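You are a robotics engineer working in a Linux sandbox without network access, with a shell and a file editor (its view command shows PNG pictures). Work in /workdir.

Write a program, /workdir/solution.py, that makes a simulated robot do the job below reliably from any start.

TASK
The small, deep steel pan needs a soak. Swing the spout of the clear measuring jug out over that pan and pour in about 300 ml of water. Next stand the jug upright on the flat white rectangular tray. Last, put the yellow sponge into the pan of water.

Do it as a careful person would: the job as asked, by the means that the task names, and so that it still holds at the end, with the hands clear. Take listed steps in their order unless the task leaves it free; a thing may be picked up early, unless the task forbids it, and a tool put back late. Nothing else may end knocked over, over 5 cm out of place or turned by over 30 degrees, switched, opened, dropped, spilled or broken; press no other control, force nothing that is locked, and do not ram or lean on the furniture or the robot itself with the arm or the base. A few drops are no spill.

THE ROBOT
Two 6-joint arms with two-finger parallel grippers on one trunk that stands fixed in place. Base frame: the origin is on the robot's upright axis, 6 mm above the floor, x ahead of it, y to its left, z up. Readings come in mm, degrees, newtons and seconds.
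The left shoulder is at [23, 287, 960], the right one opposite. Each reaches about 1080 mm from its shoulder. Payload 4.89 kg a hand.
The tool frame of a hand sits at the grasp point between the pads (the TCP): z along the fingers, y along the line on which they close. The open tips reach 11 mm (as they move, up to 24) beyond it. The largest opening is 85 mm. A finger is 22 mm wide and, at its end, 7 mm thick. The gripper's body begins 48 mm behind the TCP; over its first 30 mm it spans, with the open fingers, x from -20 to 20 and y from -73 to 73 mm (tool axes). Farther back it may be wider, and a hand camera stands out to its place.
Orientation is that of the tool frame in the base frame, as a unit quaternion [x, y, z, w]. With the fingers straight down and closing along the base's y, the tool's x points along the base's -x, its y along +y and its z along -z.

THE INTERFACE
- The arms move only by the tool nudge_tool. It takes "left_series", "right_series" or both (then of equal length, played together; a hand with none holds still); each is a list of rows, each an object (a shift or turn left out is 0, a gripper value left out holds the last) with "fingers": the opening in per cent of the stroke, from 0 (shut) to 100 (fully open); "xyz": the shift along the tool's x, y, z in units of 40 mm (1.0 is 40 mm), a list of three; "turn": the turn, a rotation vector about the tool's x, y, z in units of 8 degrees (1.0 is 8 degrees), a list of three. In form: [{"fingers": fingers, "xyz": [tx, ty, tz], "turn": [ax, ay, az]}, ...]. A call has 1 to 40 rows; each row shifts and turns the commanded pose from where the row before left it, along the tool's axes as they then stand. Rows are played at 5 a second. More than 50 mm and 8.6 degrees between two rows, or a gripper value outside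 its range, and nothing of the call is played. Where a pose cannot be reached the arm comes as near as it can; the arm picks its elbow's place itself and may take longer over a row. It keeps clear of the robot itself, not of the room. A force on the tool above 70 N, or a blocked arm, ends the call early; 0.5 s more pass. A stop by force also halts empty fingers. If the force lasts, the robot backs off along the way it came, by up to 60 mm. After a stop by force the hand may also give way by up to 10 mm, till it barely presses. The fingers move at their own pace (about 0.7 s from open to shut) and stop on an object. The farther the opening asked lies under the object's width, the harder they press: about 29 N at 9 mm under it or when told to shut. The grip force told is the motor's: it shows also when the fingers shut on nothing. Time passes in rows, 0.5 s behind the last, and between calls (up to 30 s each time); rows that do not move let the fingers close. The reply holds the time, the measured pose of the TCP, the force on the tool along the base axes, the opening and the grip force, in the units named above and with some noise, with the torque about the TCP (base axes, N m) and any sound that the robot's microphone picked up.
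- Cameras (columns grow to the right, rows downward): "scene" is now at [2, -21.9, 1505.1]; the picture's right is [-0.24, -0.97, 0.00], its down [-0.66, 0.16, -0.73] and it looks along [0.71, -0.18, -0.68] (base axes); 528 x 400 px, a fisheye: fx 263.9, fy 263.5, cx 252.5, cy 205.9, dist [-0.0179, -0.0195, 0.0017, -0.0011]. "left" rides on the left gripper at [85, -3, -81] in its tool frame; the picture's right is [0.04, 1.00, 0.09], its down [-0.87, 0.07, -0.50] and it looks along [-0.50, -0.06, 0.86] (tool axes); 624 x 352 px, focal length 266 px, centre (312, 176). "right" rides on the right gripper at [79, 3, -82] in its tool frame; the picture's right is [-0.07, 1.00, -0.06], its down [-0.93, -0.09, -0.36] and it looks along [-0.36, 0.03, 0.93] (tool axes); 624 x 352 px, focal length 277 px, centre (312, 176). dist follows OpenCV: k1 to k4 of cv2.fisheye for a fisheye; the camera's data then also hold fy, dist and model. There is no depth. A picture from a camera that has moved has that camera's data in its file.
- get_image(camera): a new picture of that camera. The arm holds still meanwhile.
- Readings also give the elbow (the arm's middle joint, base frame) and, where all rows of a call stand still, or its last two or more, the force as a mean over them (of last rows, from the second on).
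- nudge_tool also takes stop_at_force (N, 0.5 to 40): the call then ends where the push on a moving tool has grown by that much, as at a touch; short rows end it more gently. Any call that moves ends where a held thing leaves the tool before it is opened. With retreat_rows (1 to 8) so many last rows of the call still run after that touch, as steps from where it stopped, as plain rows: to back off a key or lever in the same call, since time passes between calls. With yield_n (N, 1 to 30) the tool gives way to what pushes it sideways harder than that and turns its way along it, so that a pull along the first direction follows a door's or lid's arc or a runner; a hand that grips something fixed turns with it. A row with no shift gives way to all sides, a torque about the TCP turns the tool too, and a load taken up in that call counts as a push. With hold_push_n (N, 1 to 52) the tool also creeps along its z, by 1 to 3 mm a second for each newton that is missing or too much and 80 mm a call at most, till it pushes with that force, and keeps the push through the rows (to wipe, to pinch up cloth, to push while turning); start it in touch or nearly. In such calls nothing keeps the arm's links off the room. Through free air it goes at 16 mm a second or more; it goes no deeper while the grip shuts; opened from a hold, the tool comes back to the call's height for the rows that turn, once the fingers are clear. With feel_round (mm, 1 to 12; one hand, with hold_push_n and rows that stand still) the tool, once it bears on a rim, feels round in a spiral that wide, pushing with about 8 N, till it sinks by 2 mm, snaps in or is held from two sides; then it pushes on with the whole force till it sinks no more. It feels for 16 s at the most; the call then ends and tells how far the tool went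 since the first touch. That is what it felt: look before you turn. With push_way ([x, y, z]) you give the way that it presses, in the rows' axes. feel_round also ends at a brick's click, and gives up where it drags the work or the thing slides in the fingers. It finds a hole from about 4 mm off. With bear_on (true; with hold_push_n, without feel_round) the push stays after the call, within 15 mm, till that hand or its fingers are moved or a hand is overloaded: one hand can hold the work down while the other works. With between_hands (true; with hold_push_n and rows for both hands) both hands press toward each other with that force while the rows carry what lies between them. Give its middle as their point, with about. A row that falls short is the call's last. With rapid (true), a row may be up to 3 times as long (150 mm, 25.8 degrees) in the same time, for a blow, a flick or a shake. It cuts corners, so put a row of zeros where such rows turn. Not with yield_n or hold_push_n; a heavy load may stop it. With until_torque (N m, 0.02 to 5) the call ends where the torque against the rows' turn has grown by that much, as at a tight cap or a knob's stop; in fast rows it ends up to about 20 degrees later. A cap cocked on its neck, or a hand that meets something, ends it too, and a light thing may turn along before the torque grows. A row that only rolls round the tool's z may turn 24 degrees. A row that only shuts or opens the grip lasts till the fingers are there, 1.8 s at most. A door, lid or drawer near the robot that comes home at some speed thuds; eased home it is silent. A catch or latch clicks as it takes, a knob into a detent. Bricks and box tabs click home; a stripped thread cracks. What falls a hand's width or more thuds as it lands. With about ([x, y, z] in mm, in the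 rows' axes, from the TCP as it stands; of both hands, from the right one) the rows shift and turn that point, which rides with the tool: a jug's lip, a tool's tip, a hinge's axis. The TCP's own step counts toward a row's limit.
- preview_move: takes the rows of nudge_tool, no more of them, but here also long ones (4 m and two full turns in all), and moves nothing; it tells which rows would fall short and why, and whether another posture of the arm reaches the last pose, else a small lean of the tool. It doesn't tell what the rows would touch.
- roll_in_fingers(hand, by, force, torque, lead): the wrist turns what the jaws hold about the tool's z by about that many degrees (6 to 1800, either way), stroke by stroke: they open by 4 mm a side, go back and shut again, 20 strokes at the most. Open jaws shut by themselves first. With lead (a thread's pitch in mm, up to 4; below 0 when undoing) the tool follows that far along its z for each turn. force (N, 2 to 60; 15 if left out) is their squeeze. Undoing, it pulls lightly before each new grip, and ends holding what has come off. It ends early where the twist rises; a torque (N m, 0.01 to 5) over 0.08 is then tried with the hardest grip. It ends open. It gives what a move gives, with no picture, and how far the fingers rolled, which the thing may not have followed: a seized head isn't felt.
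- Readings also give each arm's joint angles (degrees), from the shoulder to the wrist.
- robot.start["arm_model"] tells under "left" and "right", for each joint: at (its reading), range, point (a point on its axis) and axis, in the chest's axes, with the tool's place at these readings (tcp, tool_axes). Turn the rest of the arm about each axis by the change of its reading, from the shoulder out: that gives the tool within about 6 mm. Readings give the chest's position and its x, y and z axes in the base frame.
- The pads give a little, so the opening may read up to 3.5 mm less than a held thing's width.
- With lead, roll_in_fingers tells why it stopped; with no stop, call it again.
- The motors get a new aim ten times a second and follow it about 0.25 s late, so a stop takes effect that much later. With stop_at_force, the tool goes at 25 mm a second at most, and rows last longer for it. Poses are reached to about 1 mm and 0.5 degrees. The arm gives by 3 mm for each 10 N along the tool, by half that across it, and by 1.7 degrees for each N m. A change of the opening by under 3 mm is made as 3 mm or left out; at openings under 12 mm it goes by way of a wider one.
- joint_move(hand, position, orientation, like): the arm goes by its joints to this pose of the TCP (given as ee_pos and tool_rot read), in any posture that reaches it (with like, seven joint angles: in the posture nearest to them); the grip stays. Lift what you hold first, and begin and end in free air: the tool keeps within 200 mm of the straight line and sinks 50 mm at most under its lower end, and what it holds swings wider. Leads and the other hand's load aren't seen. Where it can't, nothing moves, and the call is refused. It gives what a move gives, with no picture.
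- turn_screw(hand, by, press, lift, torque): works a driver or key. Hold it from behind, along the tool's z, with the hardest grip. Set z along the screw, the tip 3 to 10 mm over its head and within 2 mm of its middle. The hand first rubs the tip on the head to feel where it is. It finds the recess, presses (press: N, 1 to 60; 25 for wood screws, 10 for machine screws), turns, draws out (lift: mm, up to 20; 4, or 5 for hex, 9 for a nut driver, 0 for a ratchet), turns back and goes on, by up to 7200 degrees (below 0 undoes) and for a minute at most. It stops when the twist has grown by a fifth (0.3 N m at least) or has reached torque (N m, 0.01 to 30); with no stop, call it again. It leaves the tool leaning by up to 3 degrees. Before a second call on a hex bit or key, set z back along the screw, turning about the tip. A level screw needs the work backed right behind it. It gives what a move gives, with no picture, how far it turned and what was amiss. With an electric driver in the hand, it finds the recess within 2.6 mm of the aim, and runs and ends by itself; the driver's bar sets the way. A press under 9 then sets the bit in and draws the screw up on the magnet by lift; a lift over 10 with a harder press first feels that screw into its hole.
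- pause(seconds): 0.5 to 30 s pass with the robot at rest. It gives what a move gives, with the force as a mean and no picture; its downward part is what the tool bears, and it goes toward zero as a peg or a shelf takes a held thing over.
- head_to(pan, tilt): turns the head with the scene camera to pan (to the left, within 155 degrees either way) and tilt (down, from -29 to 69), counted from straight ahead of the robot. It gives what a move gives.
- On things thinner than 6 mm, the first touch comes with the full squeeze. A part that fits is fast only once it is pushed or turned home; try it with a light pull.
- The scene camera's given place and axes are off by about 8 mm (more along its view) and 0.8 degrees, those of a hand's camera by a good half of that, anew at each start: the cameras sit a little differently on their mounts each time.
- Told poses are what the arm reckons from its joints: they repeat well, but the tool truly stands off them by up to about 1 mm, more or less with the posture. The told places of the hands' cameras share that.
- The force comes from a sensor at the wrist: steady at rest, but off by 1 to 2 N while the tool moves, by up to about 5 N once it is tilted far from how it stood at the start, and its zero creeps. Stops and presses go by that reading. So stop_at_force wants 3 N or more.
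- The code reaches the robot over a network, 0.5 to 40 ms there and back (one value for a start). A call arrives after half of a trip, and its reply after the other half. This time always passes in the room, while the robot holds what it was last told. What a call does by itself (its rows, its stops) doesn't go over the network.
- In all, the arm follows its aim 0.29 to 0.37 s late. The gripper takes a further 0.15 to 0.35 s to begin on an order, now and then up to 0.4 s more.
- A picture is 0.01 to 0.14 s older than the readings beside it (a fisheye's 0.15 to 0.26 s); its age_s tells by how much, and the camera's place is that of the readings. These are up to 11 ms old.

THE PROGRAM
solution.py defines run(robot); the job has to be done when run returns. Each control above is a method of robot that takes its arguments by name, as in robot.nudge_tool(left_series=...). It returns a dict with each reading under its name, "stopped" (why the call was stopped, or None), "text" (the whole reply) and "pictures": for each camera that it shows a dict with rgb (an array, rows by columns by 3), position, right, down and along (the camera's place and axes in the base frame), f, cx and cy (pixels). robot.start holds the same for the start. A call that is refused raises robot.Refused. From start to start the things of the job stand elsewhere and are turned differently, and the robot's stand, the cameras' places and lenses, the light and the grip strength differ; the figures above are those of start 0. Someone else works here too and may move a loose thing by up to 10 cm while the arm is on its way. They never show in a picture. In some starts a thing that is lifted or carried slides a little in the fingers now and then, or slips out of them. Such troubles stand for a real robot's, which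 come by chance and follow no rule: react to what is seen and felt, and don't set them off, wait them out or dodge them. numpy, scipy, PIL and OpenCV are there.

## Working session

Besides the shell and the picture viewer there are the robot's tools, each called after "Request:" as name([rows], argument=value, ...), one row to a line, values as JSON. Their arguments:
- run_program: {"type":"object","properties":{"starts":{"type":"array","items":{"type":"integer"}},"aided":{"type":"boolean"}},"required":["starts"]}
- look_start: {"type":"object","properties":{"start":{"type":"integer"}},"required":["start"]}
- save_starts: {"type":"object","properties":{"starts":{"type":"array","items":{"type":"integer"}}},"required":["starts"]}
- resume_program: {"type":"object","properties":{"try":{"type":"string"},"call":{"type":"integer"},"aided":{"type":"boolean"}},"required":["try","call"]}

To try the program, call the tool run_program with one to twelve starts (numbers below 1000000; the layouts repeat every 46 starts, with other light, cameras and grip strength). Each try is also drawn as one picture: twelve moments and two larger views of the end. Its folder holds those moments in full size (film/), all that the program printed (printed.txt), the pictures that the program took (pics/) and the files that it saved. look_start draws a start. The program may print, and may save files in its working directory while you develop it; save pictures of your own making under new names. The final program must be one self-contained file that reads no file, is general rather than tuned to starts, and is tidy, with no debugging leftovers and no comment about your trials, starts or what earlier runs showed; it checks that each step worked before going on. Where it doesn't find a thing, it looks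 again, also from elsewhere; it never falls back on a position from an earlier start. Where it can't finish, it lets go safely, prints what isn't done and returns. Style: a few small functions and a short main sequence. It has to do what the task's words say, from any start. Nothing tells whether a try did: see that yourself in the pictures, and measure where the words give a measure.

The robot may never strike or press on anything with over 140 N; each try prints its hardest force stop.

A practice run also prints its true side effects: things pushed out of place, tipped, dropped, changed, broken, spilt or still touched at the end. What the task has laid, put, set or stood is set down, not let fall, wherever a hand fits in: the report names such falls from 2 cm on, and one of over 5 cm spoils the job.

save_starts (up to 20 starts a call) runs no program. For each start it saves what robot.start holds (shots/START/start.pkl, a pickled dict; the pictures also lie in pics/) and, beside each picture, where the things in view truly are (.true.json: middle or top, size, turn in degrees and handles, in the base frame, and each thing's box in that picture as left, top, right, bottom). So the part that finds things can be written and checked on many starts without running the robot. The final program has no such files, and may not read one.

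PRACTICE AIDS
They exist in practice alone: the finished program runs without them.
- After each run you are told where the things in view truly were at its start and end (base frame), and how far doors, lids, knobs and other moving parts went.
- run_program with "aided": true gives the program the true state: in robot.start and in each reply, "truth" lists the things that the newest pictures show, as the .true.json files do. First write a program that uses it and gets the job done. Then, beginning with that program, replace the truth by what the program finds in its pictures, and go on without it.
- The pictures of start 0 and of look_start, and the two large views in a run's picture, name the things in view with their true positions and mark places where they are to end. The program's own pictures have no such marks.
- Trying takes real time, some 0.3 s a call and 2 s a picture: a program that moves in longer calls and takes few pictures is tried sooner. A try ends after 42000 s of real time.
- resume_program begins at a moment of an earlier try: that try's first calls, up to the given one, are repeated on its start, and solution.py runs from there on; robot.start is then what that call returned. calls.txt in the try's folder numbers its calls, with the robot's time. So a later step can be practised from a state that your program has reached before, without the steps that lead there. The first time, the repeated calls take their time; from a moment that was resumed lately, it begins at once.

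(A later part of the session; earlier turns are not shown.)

```bash
cd /workdir; for d in runs/021_*; do echo "== $d"; cat $d/printed.txt; ls $d/pics | wc -l; ls $d/pics | tail -2; ls -la $d/.link; done
```

```text
== runs/021_start139
CASE none
  AMOUNT by level 303 by weight 300 from 483
40
096_scene.json
096_scene.png
total 652
drwxr-xr-x 2 agent agent 4096 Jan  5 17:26 .
drwxr-xr-x 4 agent agent 4096 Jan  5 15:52 ..
-rw-r--r-- 1 agent agent 3731 Jan  1  1970 answer0
-rw-r--r-- 1 agent agent 2396 Jan  1  1970 answer1
-rw-r--r-- 1 agent agent  763 Jan  1  1970 answer10
-rw-r--r-- 1 agent agent 2420 Jan  1  1970 answer11
-rw-r--r-- 1 agent agent  763 Jan  1  1970 answer12
-rw-r--r-- 1 agent agent 2607 Jan  1  1970 answer13
-rw-r--r-- 1 agent agent  946 Jan  1  1970 answer14
-rw-r--r-- 1 agent agent 2589 Jan  1  1970 answer15
-rw-r--r-- 1 agent agent  946 Jan  1  1970 answer16
-rw-r--r-- 1 agent agent 2597 Jan  1  1970 answer17
-rw-r--r-- 1 agent agent  946 Jan  1  1970 answer18
-rw-r--r-- 1 agent agent 2599 Jan  1  1970 answer19
-rw-r--r-- 1 agent agent 2418 Jan  1  1970 answer2
-rw-r--r-- 1 agent agent  946 Jan  1  1970 answer20
-rw-r--r-- 1 agent agent 2599 Jan  1  1970 answer21
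-rw-r--r-- 1 agent agent 2773 Jan  1  1970 answer22
-rw-r--r-- 1 agent agent 2921 Jan  1  1970 answer23
-rw-r--r-- 1 agent agent 3085 Jan  1  1970 answer24
-rw-r--r-- 1 agent agent 2787 Jan  1  1970 answer25
-rw-r--r-- 1 agent agent 2618 Jan  1  1970 answer26
-rw-r--r-- 1 agent agent  951 Jan  1  1970 answer27
-rw-r--r-- 1 agent agent 2617 Jan  1  1970 answer28
-rw-r--r-- 1 agent agent 2643 Jan  1  1970 answer29
-rw-r--r-- 1 agent agent 2272 Jan  1  1970 answer3
-rw-r--r-- 1 agent agent 2641 Jan  1  1970 answer30
-rw-r--r-- 1 agent agent 2645 Jan  1  1970 answer31
-rw-r--r-- 1 agent agent 2643 Jan  1  1970 answer32
-rw-r--r-- 1 agent agent 2645 Jan  1  1970 answer33
-rw-r--r-- 1 agent agent 2639 Jan  1  1970 answer34
-rw-r--r-- 1 agent agent 2639 Jan  1  1970 answer35
-rw-r--r-- 1 agent agent 2643 Jan  1  1970 answer36
-rw-r--r-- 1 agent agent  940 Jan  1  1970 answer37
-rw-r--r-- 1 agent agent 2610 Jan  1  1970 answer38
-rw-r--r-- 1 agent agent 2614 Jan  1  1970 answer39
-rw-r--r-- 1 agent agent  765 Jan  1  1970 answer4
-rw-r--r-- 1 agent agent 2638 Jan  1  1970 answer40
-rw-r--r-- 1 agent agent 2615 Jan  1  1970 answer41
-rw-r--r-- 1 agent agent 2643 Jan  1  1970 answer42
-rw-r--r-- 1 agent agent 2643 Jan  1  1970 answer43
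-rw-r--r-- 1 agent agent 2645 Jan  1  1970 answer44
-rw-r--r-- 1 agent agent 2639 Jan  1  1970 answer45
-rw-r--r-- 1 agent agent 2645 Jan  1  1970 answer46
-rw-r--r-- 1 agent agent 2641 Jan  1  1970 answer47
-rw-r--r-- 1 agent agent 2647 Jan  1  1970 answer48
-rw-r--r-- 1 agent agent 2645 Jan  1  1970 answer49
-rw-r--r-- 1 agent agent 2616 Jan  1  1970 answer5
-rw-r--r-- 1 agent agent  940 Jan  1  1970 answer50
-rw-r--r-- 1 agent agent 2614 Jan  1  1970 answer51
-rw-r--r-- 1 agent agent 2602 Jan  1  1970 answer52
-rw-r--r-- 1 agent agent 2628 Jan  1  1970 answer53
-rw-r--r-- 1 agent agent 2617 Jan  1  1970 answer54
-rw-r--r-- 1 agent agent 2635 Jan  1  1970 answer55
-rw-r--r-- 1 agent agent 2635 Jan  1  1970 answer56
-rw-r--r-- 1 agent agent 2631 Jan  1  1970 answer57
-rw-r--r-- 1 agent agent 2637 Jan  1  1970 answer58
-rw-r--r-- 1 agent agent 2637 Jan  1  1970 answer59
-rw-r--r-- 1 agent agent  939 Jan  1  1970 answer6
-rw-r--r-- 1 agent agent 2639 Jan  1  1970 answer60
-rw-r--r-- 1 agent agent 2639 Jan  1  1970 answer61
-rw-r--r-- 1 agent agent 2637 Jan  1  1970 answer62
-rw-r--r-- 1 agent agent  940 Jan  1  1970 answer63
-rw-r--r-- 1 agent agent 2432 Jan  1  1970 answer64
-rw-r--r-- 1 agent agent  767 Jan  1  1970 answer65
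-rw-r--r-- 1 agent agent 2436 Jan  1  1970 answer66
-rw-r--r-- 1 agent agent 2926 Jan  1  1970 answer67
-rw-r--r-- 1 agent agent 2585 Jan  1  1970 answer68
-rw-r--r-- 1 agent agent 2427 Jan  1  1970 answer69
-rw-r--r-- 1 agent agent 2588 Jan  1  1970 answer7
-rw-r--r-- 1 agent agent 2425 Jan  1  1970 answer70
-rw-r--r-- 1 agent agent 2437 Jan  1  1970 answer71
-rw-r--r-- 1 agent agent  762 Jan  1  1970 answer72
-rw-r--r-- 1 agent agent 2421 Jan  1  1970 answer73
-rw-r--r-- 1 agent agent  762 Jan  1  1970 answer74
-rw-r--r-- 1 agent agent 2439 Jan  1  1970 answer75
-rw-r--r-- 1 agent agent 2277 Jan  1  1970 answer76
-rw-r--r-- 1 agent agent  764 Jan  1  1970 answer77
-rw-r--r-- 1 agent agent  939 Jan  1  1970 answer8
-rw-r--r-- 1 agent agent 2422 Jan  1  1970 answer9
-rw-r--r-- 1 agent agent 1592 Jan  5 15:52 call1
-rw-r--r-- 1 agent agent   64 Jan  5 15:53 call10
-rw-r--r-- 1 agent agent 1239 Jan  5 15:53 call11
-rw-r--r-- 1 agent agent   64 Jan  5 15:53 call12
-rw-r--r-- 1 agent agent 2056 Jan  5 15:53 call13
-rw-r--r-- 1 agent agent   64 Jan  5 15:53 call14
-rw-r--r-- 1 agent agent  915 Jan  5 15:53 call15
-rw-r--r-- 1 agent agent   64 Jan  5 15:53 call16
-rw-r--r-- 1 agent agent 2242 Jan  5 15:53 call17
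-rw-r--r-- 1 agent agent   64 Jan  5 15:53 call18
-rw-r--r-- 1 agent agent 5542 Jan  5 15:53 call19
-rw-r--r-- 1 agent agent 2206 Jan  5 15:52 call2
-rw-r--r-- 1 agent agent   64 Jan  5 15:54 call20
-rw-r--r-- 1 agent agent  705 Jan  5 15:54 call21
-rw-r--r-- 1 agent agent 2105 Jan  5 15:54 call22
-rw-r--r-- 1 agent agent  413 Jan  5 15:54 call23
-rw-r--r-- 1 agent agent  544 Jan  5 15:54 call24
-rw-r--r-- 1 agent agent 1179 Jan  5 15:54 call25
-rw-r--r-- 1 agent agent 1665 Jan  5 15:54 call26
-rw-r--r-- 1 agent agent   65 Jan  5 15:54 call27
-rw-r--r-- 1 agent agent 4257 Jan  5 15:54 call28
-rw-r--r-- 1 agent agent   58 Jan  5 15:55 call29
-rw-r--r-- 1 agent agent   69 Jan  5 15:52 call3
-rw-r--r-- 1 agent agent   58 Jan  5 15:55 call30
-rw-r--r-- 1 agent agent   58 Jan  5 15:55 call31
-rw-r--r-- 1 agent agent   58 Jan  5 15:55 call32
-rw-r--r-- 1 agent agent   58 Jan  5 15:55 call33
-rw-r--r-- 1 agent agent   58 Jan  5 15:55 call34
-rw-r--r-- 1 agent agent   58 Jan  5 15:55 call35
-rw-r--r-- 1 agent agent   58 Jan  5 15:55 call36
-rw-r--r-- 1 agent agent   65 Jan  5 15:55 call37
-rw-r--r-- 1 agent agent 1586 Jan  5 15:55 call38
-rw-r--r-- 1 agent agent 4117 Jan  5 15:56 call39
-rw-r--r-- 1 agent agent   65 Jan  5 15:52 call4
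-rw-r--r-- 1 agent agent   56 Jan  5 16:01 call40
-rw-r--r-- 1 agent agent 2336 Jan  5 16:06 call41
-rw-r--r-- 1 agent agent   58 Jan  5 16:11 call42
-rw-r--r-- 1 agent agent   58 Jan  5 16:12 call43
-rw-r--r-- 1 agent agent   58 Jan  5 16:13 call44
-rw-r--r-- 1 agent agent   58 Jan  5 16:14 call45
-rw-r--r-- 1 agent agent   58 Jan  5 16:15 call46
-rw-r--r-- 1 agent agent   58 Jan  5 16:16 call47
-rw-r--r-- 1 agent agent   58 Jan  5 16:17 call48
-rw-r--r-- 1 agent agent   58 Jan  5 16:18 call49
-rw-r--r-- 1 agent agent 4073 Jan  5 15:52 call5
-rw-r--r-- 1 agent agent   65 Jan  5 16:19 call50
-rw-r--r-- 1 agent agent 2049 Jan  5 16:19 call51
-rw-r--r-- 1 agent agent 3490 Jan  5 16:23 call52
-rw-r--r-- 1 agent agent   56 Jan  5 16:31 call53
-rw-r--r-- 1 agent agent 2480 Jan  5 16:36 call54
-rw-r--r-- 1 agent agent   58 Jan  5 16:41 call55
-rw-r--r-- 1 agent agent   58 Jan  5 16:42 call56
-rw-r--r-- 1 agent agent   58 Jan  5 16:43 call57
-rw-r--r-- 1 agent agent   58 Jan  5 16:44 call58
-rw-r--r-- 1 agent agent   58 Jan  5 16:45 call59
-rw-r--r-- 1 agent agent   64 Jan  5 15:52 call6
-rw-r--r-- 1 agent agent   58 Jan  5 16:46 call60
-rw-r--r-- 1 agent agent   58 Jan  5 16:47 call61
-rw-r--r-- 1 agent agent   58 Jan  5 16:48 call62
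-rw-r--r-- 1 agent agent   65 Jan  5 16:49 call63
-rw-r--r-- 1 agent agent 2577 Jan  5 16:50 call64
-rw-r--r-- 1 agent agent   65 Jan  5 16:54 call65
-rw-r--r-- 1 agent agent 1222 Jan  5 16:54 call66
-rw-r--r-- 1 agent agent 5920 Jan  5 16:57 call67
-rw-r--r-- 1 agent agent  538 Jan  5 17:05 call68
-rw-r--r-- 1 agent agent 1555 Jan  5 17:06 call69
-rw-r--r-- 1 agent agent  917 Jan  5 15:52 call7
-rw-r--r-- 1 agent agent 1161 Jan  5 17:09 call70
-rw-r--r-- 1 agent agent 2238 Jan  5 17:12 call71
-rw-r--r-- 1 agent agent   64 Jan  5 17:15 call72
-rw-r--r-- 1 agent agent 1249 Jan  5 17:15 call73
-rw-r--r-- 1 agent agent   64 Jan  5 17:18 call74
-rw-r--r-- 1 agent agent 2444 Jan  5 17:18 call75
-rw-r--r-- 1 agent agent   82 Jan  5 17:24 call76
-rw-r--r-- 1 agent agent   65 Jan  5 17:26 call77
-rw-r--r-- 1 agent agent 4077 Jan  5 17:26 call78
-rw-r--r-- 1 agent agent   64 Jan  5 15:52 call8
-rw-r--r-- 1 agent agent 1725 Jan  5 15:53 call9
-rw-r--r-- 1 agent agent    5 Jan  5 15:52 pid
-rw-r--r-- 1 agent agent    0 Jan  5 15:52 up
== runs/021_start140
CASE none
  AMOUNT by level 325 by weight 300 from 366
48
123_scene.json
123_scene.png
total 840
drwxr-xr-x 2 agent agent 4096 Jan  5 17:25 .
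drwxr-xr-x 4 agent agent 4096 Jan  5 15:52 ..
-rw-r--r-- 1 agent agent 4261 Jan  1  1970 answer0
-rw-r--r-- 1 agent agent 2956 Jan  1  1970 answer1
-rw-r--r-- 1 agent agent  767 Jan  1  1970 answer10
-rw-r--r-- 1 agent agent 2428 Jan  1  1970 answer11
-rw-r--r-- 1 agent agent  767 Jan  1  1970 answer12
-rw-r--r-- 1 agent agent 2935 Jan  1  1970 answer13
-rw-r--r-- 1 agent agent 1276 Jan  1  1970 answer14
-rw-r--r-- 1 agent agent 2784 Jan  1  1970 answer15
-rw-r--r-- 1 agent agent 1127 Jan  1  1970 answer16
-rw-r--r-- 1 agent agent 2462 Jan  1  1970 answer17
-rw-r--r-- 1 agent agent 3265 Jan  1  1970 answer18
-rw-r--r-- 1 agent agent 1610 Jan  1  1970 answer19
-rw-r--r-- 1 agent agent 2414 Jan  1  1970 answer2
-rw-r--r-- 1 agent agent 3424 Jan  1  1970 answer20
-rw-r--r-- 1 agent agent 1763 Jan  1  1970 answer21
-rw-r--r-- 1 agent agent 3420 Jan  1  1970 answer22
-rw-r--r-- 1 agent agent 3426 Jan  1  1970 answer23
-rw-r--r-- 1 agent agent 3416 Jan  1  1970 answer24
-rw-r--r-- 1 agent agent 3582 Jan  1  1970 answer25
-rw-r--r-- 1 agent agent 3446 Jan  1  1970 answer26
-rw-r--r-- 1 agent agent 3449 Jan  1  1970 answer27
-rw-r--r-- 1 agent agent 3137 Jan  1  1970 answer28
-rw-r--r-- 1 agent agent 3290 Jan  1  1970 answer29
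-rw-r--r-- 1 agent agent 2282 Jan  1  1970 answer3
-rw-r--r-- 1 agent agent 3777 Jan  1  1970 answer30
-rw-r--r-- 1 agent agent 3430 Jan  1  1970 answer31
-rw-r--r-- 1 agent agent 3123 Jan  1  1970 answer32
-rw-r--r-- 1 agent agent 3123 Jan  1  1970 answer33
-rw-r--r-- 1 agent agent 2950 Jan  1  1970 answer34
-rw-r--r-- 1 agent agent 1279 Jan  1  1970 answer35
-rw-r--r-- 1 agent agent 2948 Jan  1  1970 answer36
-rw-r--r-- 1 agent agent 1279 Jan  1  1970 answer37
-rw-r--r-- 1 agent agent 2457 Jan  1  1970 answer38
-rw-r--r-- 1 agent agent 3117 Jan  1  1970 answer39
-rw-r--r-- 1 agent agent  769 Jan  1  1970 answer4
-rw-r--r-- 1 agent agent 1460 Jan  1  1970 answer40
-rw-r--r-- 1 agent agent 3113 Jan  1  1970 answer41
-rw-r--r-- 1 agent agent 1460 Jan  1  1970 answer42
-rw-r--r-- 1 agent agent 3113 Jan  1  1970 answer43
-rw-r--r-- 1 agent agent 3258 Jan  1  1970 answer44
-rw-r--r-- 1 agent agent 3262 Jan  1  1970 answer45
-rw-r--r-- 1 agent agent 3416 Jan  1  1970 answer46
-rw-r--r-- 1 agent agent 3272 Jan  1  1970 answer47
-rw-r--r-- 1 agent agent 3134 Jan  1  1970 answer48
-rw-r--r-- 1 agent agent 1465 Jan  1  1970 answer49
-rw-r--r-- 1 agent agent 2765 Jan  1  1970 answer5
-rw-r--r-- 1 agent agent 2914 Jan  1  1970 answer50
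-rw-r--r-- 1 agent agent 2938 Jan  1  1970 answer51
-rw-r--r-- 1 agent agent 2942 Jan  1  1970 answer52
-rw-r--r-- 1 agent agent 2942 Jan  1  1970 answer53
-rw-r--r-- 1 agent agent 2944 Jan  1  1970 answer54
-rw-r--r-- 1 agent agent 2942 Jan  1  1970 answer55
-rw-r--r-- 1 agent agent 2944 Jan  1  1970 answer56
-rw-r--r-- 1 agent agent 2944 Jan  1  1970 answer57
-rw-r--r-- 1 agent agent 2940 Jan  1  1970 answer58
-rw-r--r-- 1 agent agent 1249 Jan  1  1970 answer59
-rw-r--r-- 1 agent agent 1116 Jan  1  1970 answer6
-rw-r--r-- 1 agent agent 2913 Jan  1  1970 answer60
-rw-r--r-- 1 agent agent 2907 Jan  1  1970 answer61
-rw-r--r-- 1 agent agent 2933 Jan  1  1970 answer62
-rw-r--r-- 1 agent agent 2916 Jan  1  1970 answer63
-rw-r--r-- 1 agent agent 2944 Jan  1  1970 answer64
-rw-r--r-- 1 agent agent 2942 Jan  1  1970 answer65
-rw-r--r-- 1 agent agent 2946 Jan  1  1970 answer66
-rw-r--r-- 1 agent agent 2944 Jan  1  1970 answer67
-rw-r--r-- 1 agent agent 2942 Jan  1  1970 answer68
-rw-r--r-- 1 agent agent 2942 Jan  1  1970 answer69
-rw-r--r-- 1 agent agent 2585 Jan  1  1970 answer7
-rw-r--r-- 1 agent agent 2940 Jan  1  1970 answer70
-rw-r--r-- 1 agent agent 2946 Jan  1  1970 answer71
-rw-r--r-- 1 agent agent 1249 Jan  1  1970 answer72
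-rw-r--r-- 1 agent agent 2910 Jan  1  1970 answer73
-rw-r--r-- 1 agent agent 2914 Jan  1  1970 answer74
-rw-r--r-- 1 agent agent 2932 Jan  1  1970 answer75
-rw-r--r-- 1 agent agent 2918 Jan  1  1970 answer76
-rw-r--r-- 1 agent agent 2942 Jan  1  1970 answer77
-rw-r--r-- 1 agent agent 2948 Jan  1  1970 answer78
-rw-r--r-- 1 agent agent 2942 Jan  1  1970 answer79
-rw-r--r-- 1 agent agent  944 Jan  1  1970 answer8
-rw-r--r-- 1 agent agent 2940 Jan  1  1970 answer80
-rw-r--r-- 1 agent agent 2946 Jan  1  1970 answer81
-rw-r--r-- 1 agent agent 2948 Jan  1  1970 answer82
-rw-r--r-- 1 agent agent 2948 Jan  1  1970 answer83
-rw-r--r-- 1 agent agent 2948 Jan  1  1970 answer84
-rw-r--r-- 1 agent agent 1249 Jan  1  1970 answer85
-rw-r--r-- 1 agent agent 2419 Jan  1  1970 answer86
-rw-r--r-- 1 agent agent  770 Jan  1  1970 answer87
-rw-r--r-- 1 agent agent 2613 Jan  1  1970 answer88
-rw-r--r-- 1 agent agent 3084 Jan  1  1970 answer89
-rw-r--r-- 1 agent agent 2412 Jan  1  1970 answer9
-rw-r--r-- 1 agent agent 2751 Jan  1  1970 answer90
-rw-r--r-- 1 agent agent 2414 Jan  1  1970 answer91
-rw-r--r-- 1 agent agent 2416 Jan  1  1970 answer92
-rw-r--r-- 1 agent agent 2422 Jan  1  1970 answer93
-rw-r--r-- 1 agent agent  765 Jan  1  1970 answer94
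-rw-r--r-- 1 agent agent 2424 Jan  1  1970 answer95
-rw-r--r-- 1 agent agent  765 Jan  1  1970 answer96
-rw-r--r-- 1 agent agent 2426 Jan  1  1970 answer97
-rw-r--r-- 1 agent agent 2294 Jan  1  1970 answer98
-rw-r--r-- 1 agent agent  767 Jan  1  1970 answer99
-rw-r--r-- 1 agent agent 1598 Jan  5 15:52 call1
-rw-r--r-- 1 agent agent   64 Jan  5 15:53 call10
-rw-r--r-- 1 agent agent 4054 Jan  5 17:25 call100
-rw-r--r-- 1 agent agent 1239 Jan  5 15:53 call11
-rw-r--r-- 1 agent agent   64 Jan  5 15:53 call12
-rw-r--r-- 1 agent agent 2378 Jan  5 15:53 call13
-rw-r--r-- 1 agent agent   64 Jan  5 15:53 call14
-rw-r--r-- 1 agent agent 1086 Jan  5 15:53 call15
-rw-r--r-- 1 agent agent   64 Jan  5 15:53 call16
-rw-r--r-- 1 agent agent 3172 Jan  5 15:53 call17
-rw-r--r-- 1 agent agent 3068 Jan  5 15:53 call18
-rw-r--r-- 1 agent agent   65 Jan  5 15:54 call19
-rw-r--r-- 1 agent agent 2191 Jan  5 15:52 call2
-rw-r--r-- 1 agent agent 5490 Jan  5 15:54 call20
-rw-r--r-- 1 agent agent   65 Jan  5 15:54 call21
-rw-r--r-- 1 agent agent  706 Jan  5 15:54 call22
-rw-r--r-- 1 agent agent 2110 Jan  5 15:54 call23
-rw-r--r-- 1 agent agent  386 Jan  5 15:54 call24
-rw-r--r-- 1 agent agent  500 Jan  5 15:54 call25
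-rw-r--r-- 1 agent agent 1107 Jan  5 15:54 call26
-rw-r--r-- 1 agent agent 1562 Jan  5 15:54 call27
-rw-r--r-- 1 agent agent 2179 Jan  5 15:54 call28
-rw-r--r-- 1 agent agent 1242 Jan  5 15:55 call29
-rw-r--r-- 1 agent agent   70 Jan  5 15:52 call3
-rw-r--r-- 1 agent agent 5830 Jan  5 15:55 call30
-rw-r--r-- 1 agent agent  599 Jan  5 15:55 call31
-rw-r--r-- 1 agent agent 1521 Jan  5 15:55 call32
-rw-r--r-- 1 agent agent 1162 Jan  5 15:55 call33
< truncated lines 305-1886 >
...r--r-- 1 agent agent 2624 Jan  1  1970 answer35
-rw-r--r-- 1 agent agent 2632 Jan  1  1970 answer36
-rw-r--r-- 1 agent agent 2626 Jan  1  1970 answer37
-rw-r--r-- 1 agent agent  947 Jan  1  1970 answer38
-rw-r--r-- 1 agent agent 2618 Jan  1  1970 answer39
-rw-r--r-- 1 agent agent  769 Jan  1  1970 answer4
-rw-r--r-- 1 agent agent 2608 Jan  1  1970 answer40
-rw-r--r-- 1 agent agent 2630 Jan  1  1970 answer41
-rw-r--r-- 1 agent agent 2608 Jan  1  1970 answer42
-rw-r--r-- 1 agent agent 2636 Jan  1  1970 answer43
-rw-r--r-- 1 agent agent 2634 Jan  1  1970 answer44
-rw-r--r-- 1 agent agent 2638 Jan  1  1970 answer45
-rw-r--r-- 1 agent agent 2640 Jan  1  1970 answer46
-rw-r--r-- 1 agent agent 2636 Jan  1  1970 answer47
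-rw-r--r-- 1 agent agent 2632 Jan  1  1970 answer48
-rw-r--r-- 1 agent agent 2634 Jan  1  1970 answer49
-rw-r--r-- 1 agent agent 2610 Jan  1  1970 answer5
-rw-r--r-- 1 agent agent 2640 Jan  1  1970 answer50
-rw-r--r-- 1 agent agent  947 Jan  1  1970 answer51
-rw-r--r-- 1 agent agent 2772 Jan  1  1970 answer52
-rw-r--r-- 1 agent agent 2943 Jan  1  1970 answer53
-rw-r--r-- 1 agent agent 2958 Jan  1  1970 answer54
-rw-r--r-- 1 agent agent 3440 Jan  1  1970 answer55
-rw-r--r-- 1 agent agent 3086 Jan  1  1970 answer56
-rw-r--r-- 1 agent agent 2926 Jan  1  1970 answer57
-rw-r--r-- 1 agent agent 2630 Jan  1  1970 answer58
-rw-r--r-- 1 agent agent 2428 Jan  1  1970 answer59
-rw-r--r-- 1 agent agent  943 Jan  1  1970 answer6
-rw-r--r-- 1 agent agent 2286 Jan  1  1970 answer60
-rw-r--r-- 1 agent agent  769 Jan  1  1970 answer61
-rw-r--r-- 1 agent agent 2620 Jan  1  1970 answer62
-rw-r--r-- 1 agent agent  943 Jan  1  1970 answer63
-rw-r--r-- 1 agent agent 2622 Jan  1  1970 answer64
-rw-r--r-- 1 agent agent  943 Jan  1  1970 answer65
-rw-r--r-- 1 agent agent 2428 Jan  1  1970 answer66
-rw-r--r-- 1 agent agent  767 Jan  1  1970 answer67
-rw-r--r-- 1 agent agent 2448 Jan  1  1970 answer68
-rw-r--r-- 1 agent agent  767 Jan  1  1970 answer69
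-rw-r--r-- 1 agent agent 2606 Jan  1  1970 answer7
-rw-r--r-- 1 agent agent 2766 Jan  1  1970 answer70
-rw-r--r-- 1 agent agent 1099 Jan  1  1970 answer71
-rw-r--r-- 1 agent agent 2762 Jan  1  1970 answer72
-rw-r--r-- 1 agent agent 1099 Jan  1  1970 answer73
-rw-r--r-- 1 agent agent 2414 Jan  1  1970 answer74
-rw-r--r-- 1 agent agent 2602 Jan  1  1970 answer75
-rw-r--r-- 1 agent agent  953 Jan  1  1970 answer76
-rw-r--r-- 1 agent agent 2930 Jan  1  1970 answer77
-rw-r--r-- 1 agent agent 1277 Jan  1  1970 answer78
-rw-r--r-- 1 agent agent  943 Jan  1  1970 answer8
-rw-r--r-- 1 agent agent 2428 Jan  1  1970 answer9
-rw-r--r-- 1 agent agent 1914 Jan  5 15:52 call1
-rw-r--r-- 1 agent agent   64 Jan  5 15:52 call10
-rw-r--r-- 1 agent agent 1236 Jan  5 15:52 call11
-rw-r--r-- 1 agent agent   64 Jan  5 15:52 call12
-rw-r--r-- 1 agent agent 2588 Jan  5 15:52 call13
-rw-r--r-- 1 agent agent   64 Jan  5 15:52 call14
-rw-r--r-- 1 agent agent  926 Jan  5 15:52 call15
-rw-r--r-- 1 agent agent   64 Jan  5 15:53 call16
-rw-r--r-- 1 agent agent 3450 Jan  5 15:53 call17
-rw-r--r-- 1 agent agent 2878 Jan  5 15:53 call18
-rw-r--r-- 1 agent agent   65 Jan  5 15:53 call19
-rw-r--r-- 1 agent agent 2182 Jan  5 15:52 call2
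-rw-r--r-- 1 agent agent 5532 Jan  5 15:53 call20
-rw-r--r-- 1 agent agent   65 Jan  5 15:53 call21
-rw-r--r-- 1 agent agent  686 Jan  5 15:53 call22
-rw-r--r-- 1 agent agent 1971 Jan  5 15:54 call23
-rw-r--r-- 1 agent agent  415 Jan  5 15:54 call24
-rw-r--r-- 1 agent agent  542 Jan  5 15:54 call25
-rw-r--r-- 1 agent agent 1161 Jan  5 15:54 call26
-rw-r--r-- 1 agent agent 1532 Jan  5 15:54 call27
-rw-r--r-- 1 agent agent   65 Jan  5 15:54 call28
-rw-r--r-- 1 agent agent 3787 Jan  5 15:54 call29
-rw-r--r-- 1 agent agent   68 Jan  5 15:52 call3
-rw-r--r-- 1 agent agent   58 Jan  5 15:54 call30
-rw-r--r-- 1 agent agent   58 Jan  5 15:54 call31
-rw-r--r-- 1 agent agent   58 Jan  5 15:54 call32
-rw-r--r-- 1 agent agent   58 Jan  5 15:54 call33
-rw-r--r-- 1 agent agent   58 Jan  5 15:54 call34
-rw-r--r-- 1 agent agent   58 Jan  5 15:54 call35
-rw-r--r-- 1 agent agent   58 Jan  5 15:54 call36
-rw-r--r-- 1 agent agent   58 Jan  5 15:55 call37
-rw-r--r-- 1 agent agent   65 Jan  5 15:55 call38
-rw-r--r-- 1 agent agent 1596 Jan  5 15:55 call39
-rw-r--r-- 1 agent agent   65 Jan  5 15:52 call4
-rw-r--r-- 1 agent agent 4123 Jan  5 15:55 call40
-rw-r--r-- 1 agent agent   56 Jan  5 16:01 call41
-rw-r--r-- 1 agent agent 2342 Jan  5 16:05 call42
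-rw-r--r-- 1 agent agent   58 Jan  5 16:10 call43
-rw-r--r-- 1 agent agent   58 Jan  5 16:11 call44
-rw-r--r-- 1 agent agent   58 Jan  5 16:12 call45
-rw-r--r-- 1 agent agent   58 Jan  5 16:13 call46
-rw-r--r-- 1 agent agent   58 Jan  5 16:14 call47
-rw-r--r-- 1 agent agent   58 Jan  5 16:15 call48
-rw-r--r-- 1 agent agent   58 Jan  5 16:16 call49
-rw-r--r-- 1 agent agent 3899 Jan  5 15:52 call5
-rw-r--r-- 1 agent agent   58 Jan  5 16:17 call50
-rw-r--r-- 1 agent agent   65 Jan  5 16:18 call51
-rw-r--r-- 1 agent agent  566 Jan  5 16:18 call52
-rw-r--r-- 1 agent agent 3797 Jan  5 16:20 call53
-rw-r--r-- 1 agent agent 1239 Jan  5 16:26 call54
-rw-r--r-- 1 agent agent 5412 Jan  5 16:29 call55
-rw-r--r-- 1 agent agent  590 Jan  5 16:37 call56
-rw-r--r-- 1 agent agent 1504 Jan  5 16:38 call57
-rw-r--r-- 1 agent agent 1178 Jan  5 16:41 call58
-rw-r--r-- 1 agent agent 2575 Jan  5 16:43 call59
-rw-r--r-- 1 agent agent   64 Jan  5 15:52 call6
-rw-r--r-- 1 agent agent   82 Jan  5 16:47 call60
-rw-r--r-- 1 agent agent   65 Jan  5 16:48 call61
-rw-r--r-- 1 agent agent 3893 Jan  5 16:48 call62
-rw-r--r-- 1 agent agent   64 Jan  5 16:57 call63
-rw-r--r-- 1 agent agent  923 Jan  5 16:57 call64
-rw-r--r-- 1 agent agent   64 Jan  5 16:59 call65
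-rw-r--r-- 1 agent agent 1890 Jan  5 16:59 call66
-rw-r--r-- 1 agent agent   64 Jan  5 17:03 call67
-rw-r--r-- 1 agent agent 1245 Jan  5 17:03 call68
-rw-r--r-- 1 agent agent   64 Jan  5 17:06 call69
-rw-r--r-- 1 agent agent  929 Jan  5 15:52 call7
-rw-r--r-- 1 agent agent 2545 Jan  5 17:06 call70
-rw-r--r-- 1 agent agent   64 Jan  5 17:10 call71
-rw-r--r-- 1 agent agent  918 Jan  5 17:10 call72
-rw-r--r-- 1 agent agent   64 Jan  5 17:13 call73
-rw-r--r-- 1 agent agent 3461 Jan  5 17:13 call74
-rw-r--r-- 1 agent agent 3037 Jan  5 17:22 call75
-rw-r--r-- 1 agent agent   65 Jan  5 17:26 call76
-rw-r--r-- 1 agent agent 5548 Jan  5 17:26 call77
-rw-r--r-- 1 agent agent   65 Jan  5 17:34 call78
-rw-r--r-- 1 agent agent  717 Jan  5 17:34 call79
-rw-r--r-- 1 agent agent   64 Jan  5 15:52 call8
-rw-r--r-- 1 agent agent 1882 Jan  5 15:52 call9
-rw-r--r-- 1 agent agent    5 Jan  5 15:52 pid
-rw-r--r-- 1 agent agent    0 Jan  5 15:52 up
== runs/021_start44
CASE none
  AMOUNT by level 292 by weight 300 from 384
40
098_scene.json
098_scene.png
total 664
drwxr-xr-x 2 agent agent 4096 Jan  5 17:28 .
drwxr-xr-x 4 agent agent 4096 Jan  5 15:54 ..
-rw-r--r-- 1 agent agent 3709 Jan  1  1970 answer0
-rw-r--r-- 1 agent agent 2384 Jan  1  1970 answer1
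-rw-r--r-- 1 agent agent  757 Jan  1  1970 answer10
-rw-r--r-- 1 agent agent 2432 Jan  1  1970 answer11
-rw-r--r-- 1 agent agent  757 Jan  1  1970 answer12
-rw-r--r-- 1 agent agent 2578 Jan  1  1970 answer13
-rw-r--r-- 1 agent agent  935 Jan  1  1970 answer14
-rw-r--r-- 1 agent agent 2388 Jan  1  1970 answer15
-rw-r--r-- 1 agent agent  757 Jan  1  1970 answer16
-rw-r--r-- 1 agent agent 2406 Jan  1  1970 answer17
-rw-r--r-- 1 agent agent 2404 Jan  1  1970 answer18
-rw-r--r-- 1 agent agent  759 Jan  1  1970 answer19
-rw-r--r-- 1 agent agent 2402 Jan  1  1970 answer2
-rw-r--r-- 1 agent agent 2582 Jan  1  1970 answer20
-rw-r--r-- 1 agent agent  937 Jan  1  1970 answer21
-rw-r--r-- 1 agent agent 2576 Jan  1  1970 answer22
-rw-r--r-- 1 agent agent 2580 Jan  1  1970 answer23
-rw-r--r-- 1 agent agent 2580 Jan  1  1970 answer24
-rw-r--r-- 1 agent agent 2734 Jan  1  1970 answer25
-rw-r--r-- 1 agent agent 2590 Jan  1  1970 answer26
-rw-r--r-- 1 agent agent 2421 Jan  1  1970 answer27
-rw-r--r-- 1 agent agent  762 Jan  1  1970 answer28
-rw-r--r-- 1 agent agent 2592 Jan  1  1970 answer29
-rw-r--r-- 1 agent agent 2266 Jan  1  1970 answer3
-rw-r--r-- 1 agent agent 2618 Jan  1  1970 answer30
-rw-r--r-- 1 agent agent 2622 Jan  1  1970 answer31
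-rw-r--r-- 1 agent agent 2616 Jan  1  1970 answer32
-rw-r--r-- 1 agent agent 2620 Jan  1  1970 answer33
-rw-r--r-- 1 agent agent 2618 Jan  1  1970 answer34
-rw-r--r-- 1 agent agent 2622 Jan  1  1970 answer35
-rw-r--r-- 1 agent agent 2616 Jan  1  1970 answer36
-rw-r--r-- 1 agent agent 2614 Jan  1  1970 answer37
-rw-r--r-- 1 agent agent  937 Jan  1  1970 answer38
-rw-r--r-- 1 agent agent 2591 Jan  1  1970 answer39
-rw-r--r-- 1 agent agent  759 Jan  1  1970 answer4
-rw-r--r-- 1 agent agent 2585 Jan  1  1970 answer40
-rw-r--r-- 1 agent agent 2607 Jan  1  1970 answer41
-rw-r--r-- 1 agent agent 2596 Jan  1  1970 answer42
-rw-r--r-- 1 agent agent 2622 Jan  1  1970 answer43
-rw-r--r-- 1 agent agent 2620 Jan  1  1970 answer44
-rw-r--r-- 1 agent agent 2624 Jan  1  1970 answer45
-rw-r--r-- 1 agent agent 2612 Jan  1  1970 answer46
-rw-r--r-- 1 agent agent 2622 Jan  1  1970 answer47
-rw-r--r-- 1 agent agent 2620 Jan  1  1970 answer48
-rw-r--r-- 1 agent agent 2622 Jan  1  1970 answer49
-rw-r--r-- 1 agent agent 2585 Jan  1  1970 answer5
-rw-r--r-- 1 agent agent 2618 Jan  1  1970 answer50
-rw-r--r-- 1 agent agent  937 Jan  1  1970 answer51
-rw-r--r-- 1 agent agent 2593 Jan  1  1970 answer52
-rw-r--r-- 1 agent agent 2595 Jan  1  1970 answer53
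-rw-r--r-- 1 agent agent 2615 Jan  1  1970 answer54
-rw-r--r-- 1 agent agent 2600 Jan  1  1970 answer55
-rw-r--r-- 1 agent agent 2626 Jan  1  1970 answer56
-rw-r--r-- 1 agent agent 2624 Jan  1  1970 answer57
-rw-r--r-- 1 agent agent 2626 Jan  1  1970 answer58
-rw-r--r-- 1 agent agent 2620 Jan  1  1970 answer59
-rw-r--r-- 1 agent agent  930 Jan  1  1970 answer6
-rw-r--r-- 1 agent agent 2622 Jan  1  1970 answer60
-rw-r--r-- 1 agent agent 2618 Jan  1  1970 answer61
-rw-r--r-- 1 agent agent 2620 Jan  1  1970 answer62
-rw-r--r-- 1 agent agent 2616 Jan  1  1970 answer63
-rw-r--r-- 1 agent agent  937 Jan  1  1970 answer64
-rw-r--r-- 1 agent agent 2413 Jan  1  1970 answer65
-rw-r--r-- 1 agent agent  762 Jan  1  1970 answer66
-rw-r--r-- 1 agent agent 2401 Jan  1  1970 answer67
-rw-r--r-- 1 agent agent 2894 Jan  1  1970 answer68
-rw-r--r-- 1 agent agent 2552 Jan  1  1970 answer69
-rw-r--r-- 1 agent agent 2559 Jan  1  1970 answer7
-rw-r--r-- 1 agent agent 2398 Jan  1  1970 answer70
-rw-r--r-- 1 agent agent 2396 Jan  1  1970 answer71
-rw-r--r-- 1 agent agent 2406 Jan  1  1970 answer72
-rw-r--r-- 1 agent agent  759 Jan  1  1970 answer73
-rw-r--r-- 1 agent agent 2422 Jan  1  1970 answer74
-rw-r--r-- 1 agent agent  759 Jan  1  1970 answer75
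-rw-r--r-- 1 agent agent 2404 Jan  1  1970 answer76
-rw-r--r-- 1 agent agent 2270 Jan  1  1970 answer77
-rw-r--r-- 1 agent agent  759 Jan  1  1970 answer78
-rw-r--r-- 1 agent agent  930 Jan  1  1970 answer8
-rw-r--r-- 1 agent agent 2394 Jan  1  1970 answer9
-rw-r--r-- 1 agent agent 1596 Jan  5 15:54 call1
-rw-r--r-- 1 agent agent   64 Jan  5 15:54 call10
-rw-r--r-- 1 agent agent 1239 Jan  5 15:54 call11
-rw-r--r-- 1 agent agent   64 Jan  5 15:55 call12
-rw-r--r-- 1 agent agent 1914 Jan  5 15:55 call13
-rw-r--r-- 1 agent agent   64 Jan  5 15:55 call14
-rw-r--r-- 1 agent agent  913 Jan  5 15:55 call15
-rw-r--r-- 1 agent agent   64 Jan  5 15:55 call16
-rw-r--r-- 1 agent agent 3471 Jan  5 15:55 call17
-rw-r--r-- 1 agent agent 3367 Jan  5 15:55 call18
-rw-r--r-- 1 agent agent   65 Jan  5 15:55 call19
-rw-r--r-- 1 agent agent 1592 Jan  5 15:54 call2
-rw-r--r-- 1 agent agent 5534 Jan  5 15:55 call20
-rw-r--r-- 1 agent agent   65 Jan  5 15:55 call21
-rw-r--r-- 1 agent agent  692 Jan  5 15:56 call22
-rw-r--r-- 1 agent agent 2007 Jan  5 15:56 call23
-rw-r--r-- 1 agent agent  415 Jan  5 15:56 call24
-rw-r--r-- 1 agent agent  548 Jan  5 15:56 call25
-rw-r--r-- 1 agent agent 1139 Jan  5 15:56 call26
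-rw-r--r-- 1 agent agent 1610 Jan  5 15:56 call27
-rw-r--r-- 1 agent agent   65 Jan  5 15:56 call28
-rw-r--r-- 1 agent agent 2468 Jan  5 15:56 call29
-rw-r--r-- 1 agent agent   68 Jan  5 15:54 call3
-rw-r--r-- 1 agent agent   58 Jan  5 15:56 call30
-rw-r--r-- 1 agent agent   58 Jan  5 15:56 call31
-rw-r--r-- 1 agent agent   58 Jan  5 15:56 call32
-rw-r--r-- 1 agent agent   58 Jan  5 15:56 call33
-rw-r--r-- 1 agent agent   58 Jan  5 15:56 call34
-rw-r--r-- 1 agent agent   58 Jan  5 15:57 call35
-rw-r--r-- 1 agent agent   58 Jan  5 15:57 call36
-rw-r--r-- 1 agent agent   58 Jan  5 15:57 call37
-rw-r--r-- 1 agent agent   65 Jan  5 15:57 call38
-rw-r--r-- 1 agent agent 1915 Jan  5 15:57 call39
-rw-r--r-- 1 agent agent   65 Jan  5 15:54 call4
-rw-r--r-- 1 agent agent 4268 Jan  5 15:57 call40
-rw-r--r-- 1 agent agent   56 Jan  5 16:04 call41
-rw-r--r-- 1 agent agent 2484 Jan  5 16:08 call42
-rw-r--r-- 1 agent agent   58 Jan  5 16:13 call43
-rw-r--r-- 1 agent agent   58 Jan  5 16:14 call44
-rw-r--r-- 1 agent agent   58 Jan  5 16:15 call45
-rw-r--r-- 1 agent agent   58 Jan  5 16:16 call46
-rw-r--r-- 1 agent agent   58 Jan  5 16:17 call47
-rw-r--r-- 1 agent agent   58 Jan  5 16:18 call48
-rw-r--r-- 1 agent agent   58 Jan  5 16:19 call49
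-rw-r--r-- 1 agent agent 4213 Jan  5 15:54 call5
-rw-r--r-- 1 agent agent   58 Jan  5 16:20 call50
-rw-r--r-- 1 agent agent   65 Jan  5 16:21 call51
-rw-r--r-- 1 agent agent 2380 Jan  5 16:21 call52
-rw-r--r-- 1 agent agent 3641 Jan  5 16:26 call53
-rw-r--r-- 1 agent agent   56 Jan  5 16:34 call54
-rw-r--r-- 1 agent agent 2932 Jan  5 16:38 call55
-rw-r--r-- 1 agent agent   58 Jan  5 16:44 call56
-rw-r--r-- 1 agent agent   58 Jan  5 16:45 call57
-rw-r--r-- 1 agent agent   58 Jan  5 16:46 call58
-rw-r--r-- 1 agent agent   58 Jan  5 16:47 call59
-rw-r--r-- 1 agent agent   64 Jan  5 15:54 call6
-rw-r--r-- 1 agent agent   58 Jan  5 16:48 call60
-rw-r--r-- 1 agent agent   58 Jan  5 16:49 call61
-rw-r--r-- 1 agent agent   58 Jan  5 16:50 call62
-rw-r--r-- 1 agent agent   58 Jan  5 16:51 call63
-rw-r--r-- 1 agent agent   65 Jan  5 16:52 call64
-rw-r--r-- 1 agent agent 3695 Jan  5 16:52 call65
-rw-r--r-- 1 agent agent   65 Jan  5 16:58 call66
-rw-r--r-- 1 agent agent 1463 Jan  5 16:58 call67
-rw-r--r-- 1 agent agent 5887 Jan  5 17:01 call68
-rw-r--r-- 1 agent agent  539 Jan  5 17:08 call69
-rw-r--r-- 1 agent agent  900 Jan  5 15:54 call7
-rw-r--r-- 1 agent agent 1297 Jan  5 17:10 call70
-rw-r--r-- 1 agent agent 1176 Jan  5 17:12 call71
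-rw-r--r-- 1 agent agent 2061 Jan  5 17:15 call72
-rw-r--r-- 1 agent agent   65 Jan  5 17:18 call73
-rw-r--r-- 1 agent agent 1250 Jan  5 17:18 call74
-rw-r--r-- 1 agent agent   65 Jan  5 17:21 call75
-rw-r--r-- 1 agent agent 2394 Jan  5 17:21 call76
-rw-r--r-- 1 agent agent   83 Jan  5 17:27 call77
-rw-r--r-- 1 agent agent   65 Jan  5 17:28 call78
-rw-r--r-- 1 agent agent 4224 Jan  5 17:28 call79
-rw-r--r-- 1 agent agent   64 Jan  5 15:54 call8
-rw-r--r-- 1 agent agent 2032 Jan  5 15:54 call9
-rw-r--r-- 1 agent agent    5 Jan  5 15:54 pid
-rw-r--r-- 1 agent agent    0 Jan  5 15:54 up
```

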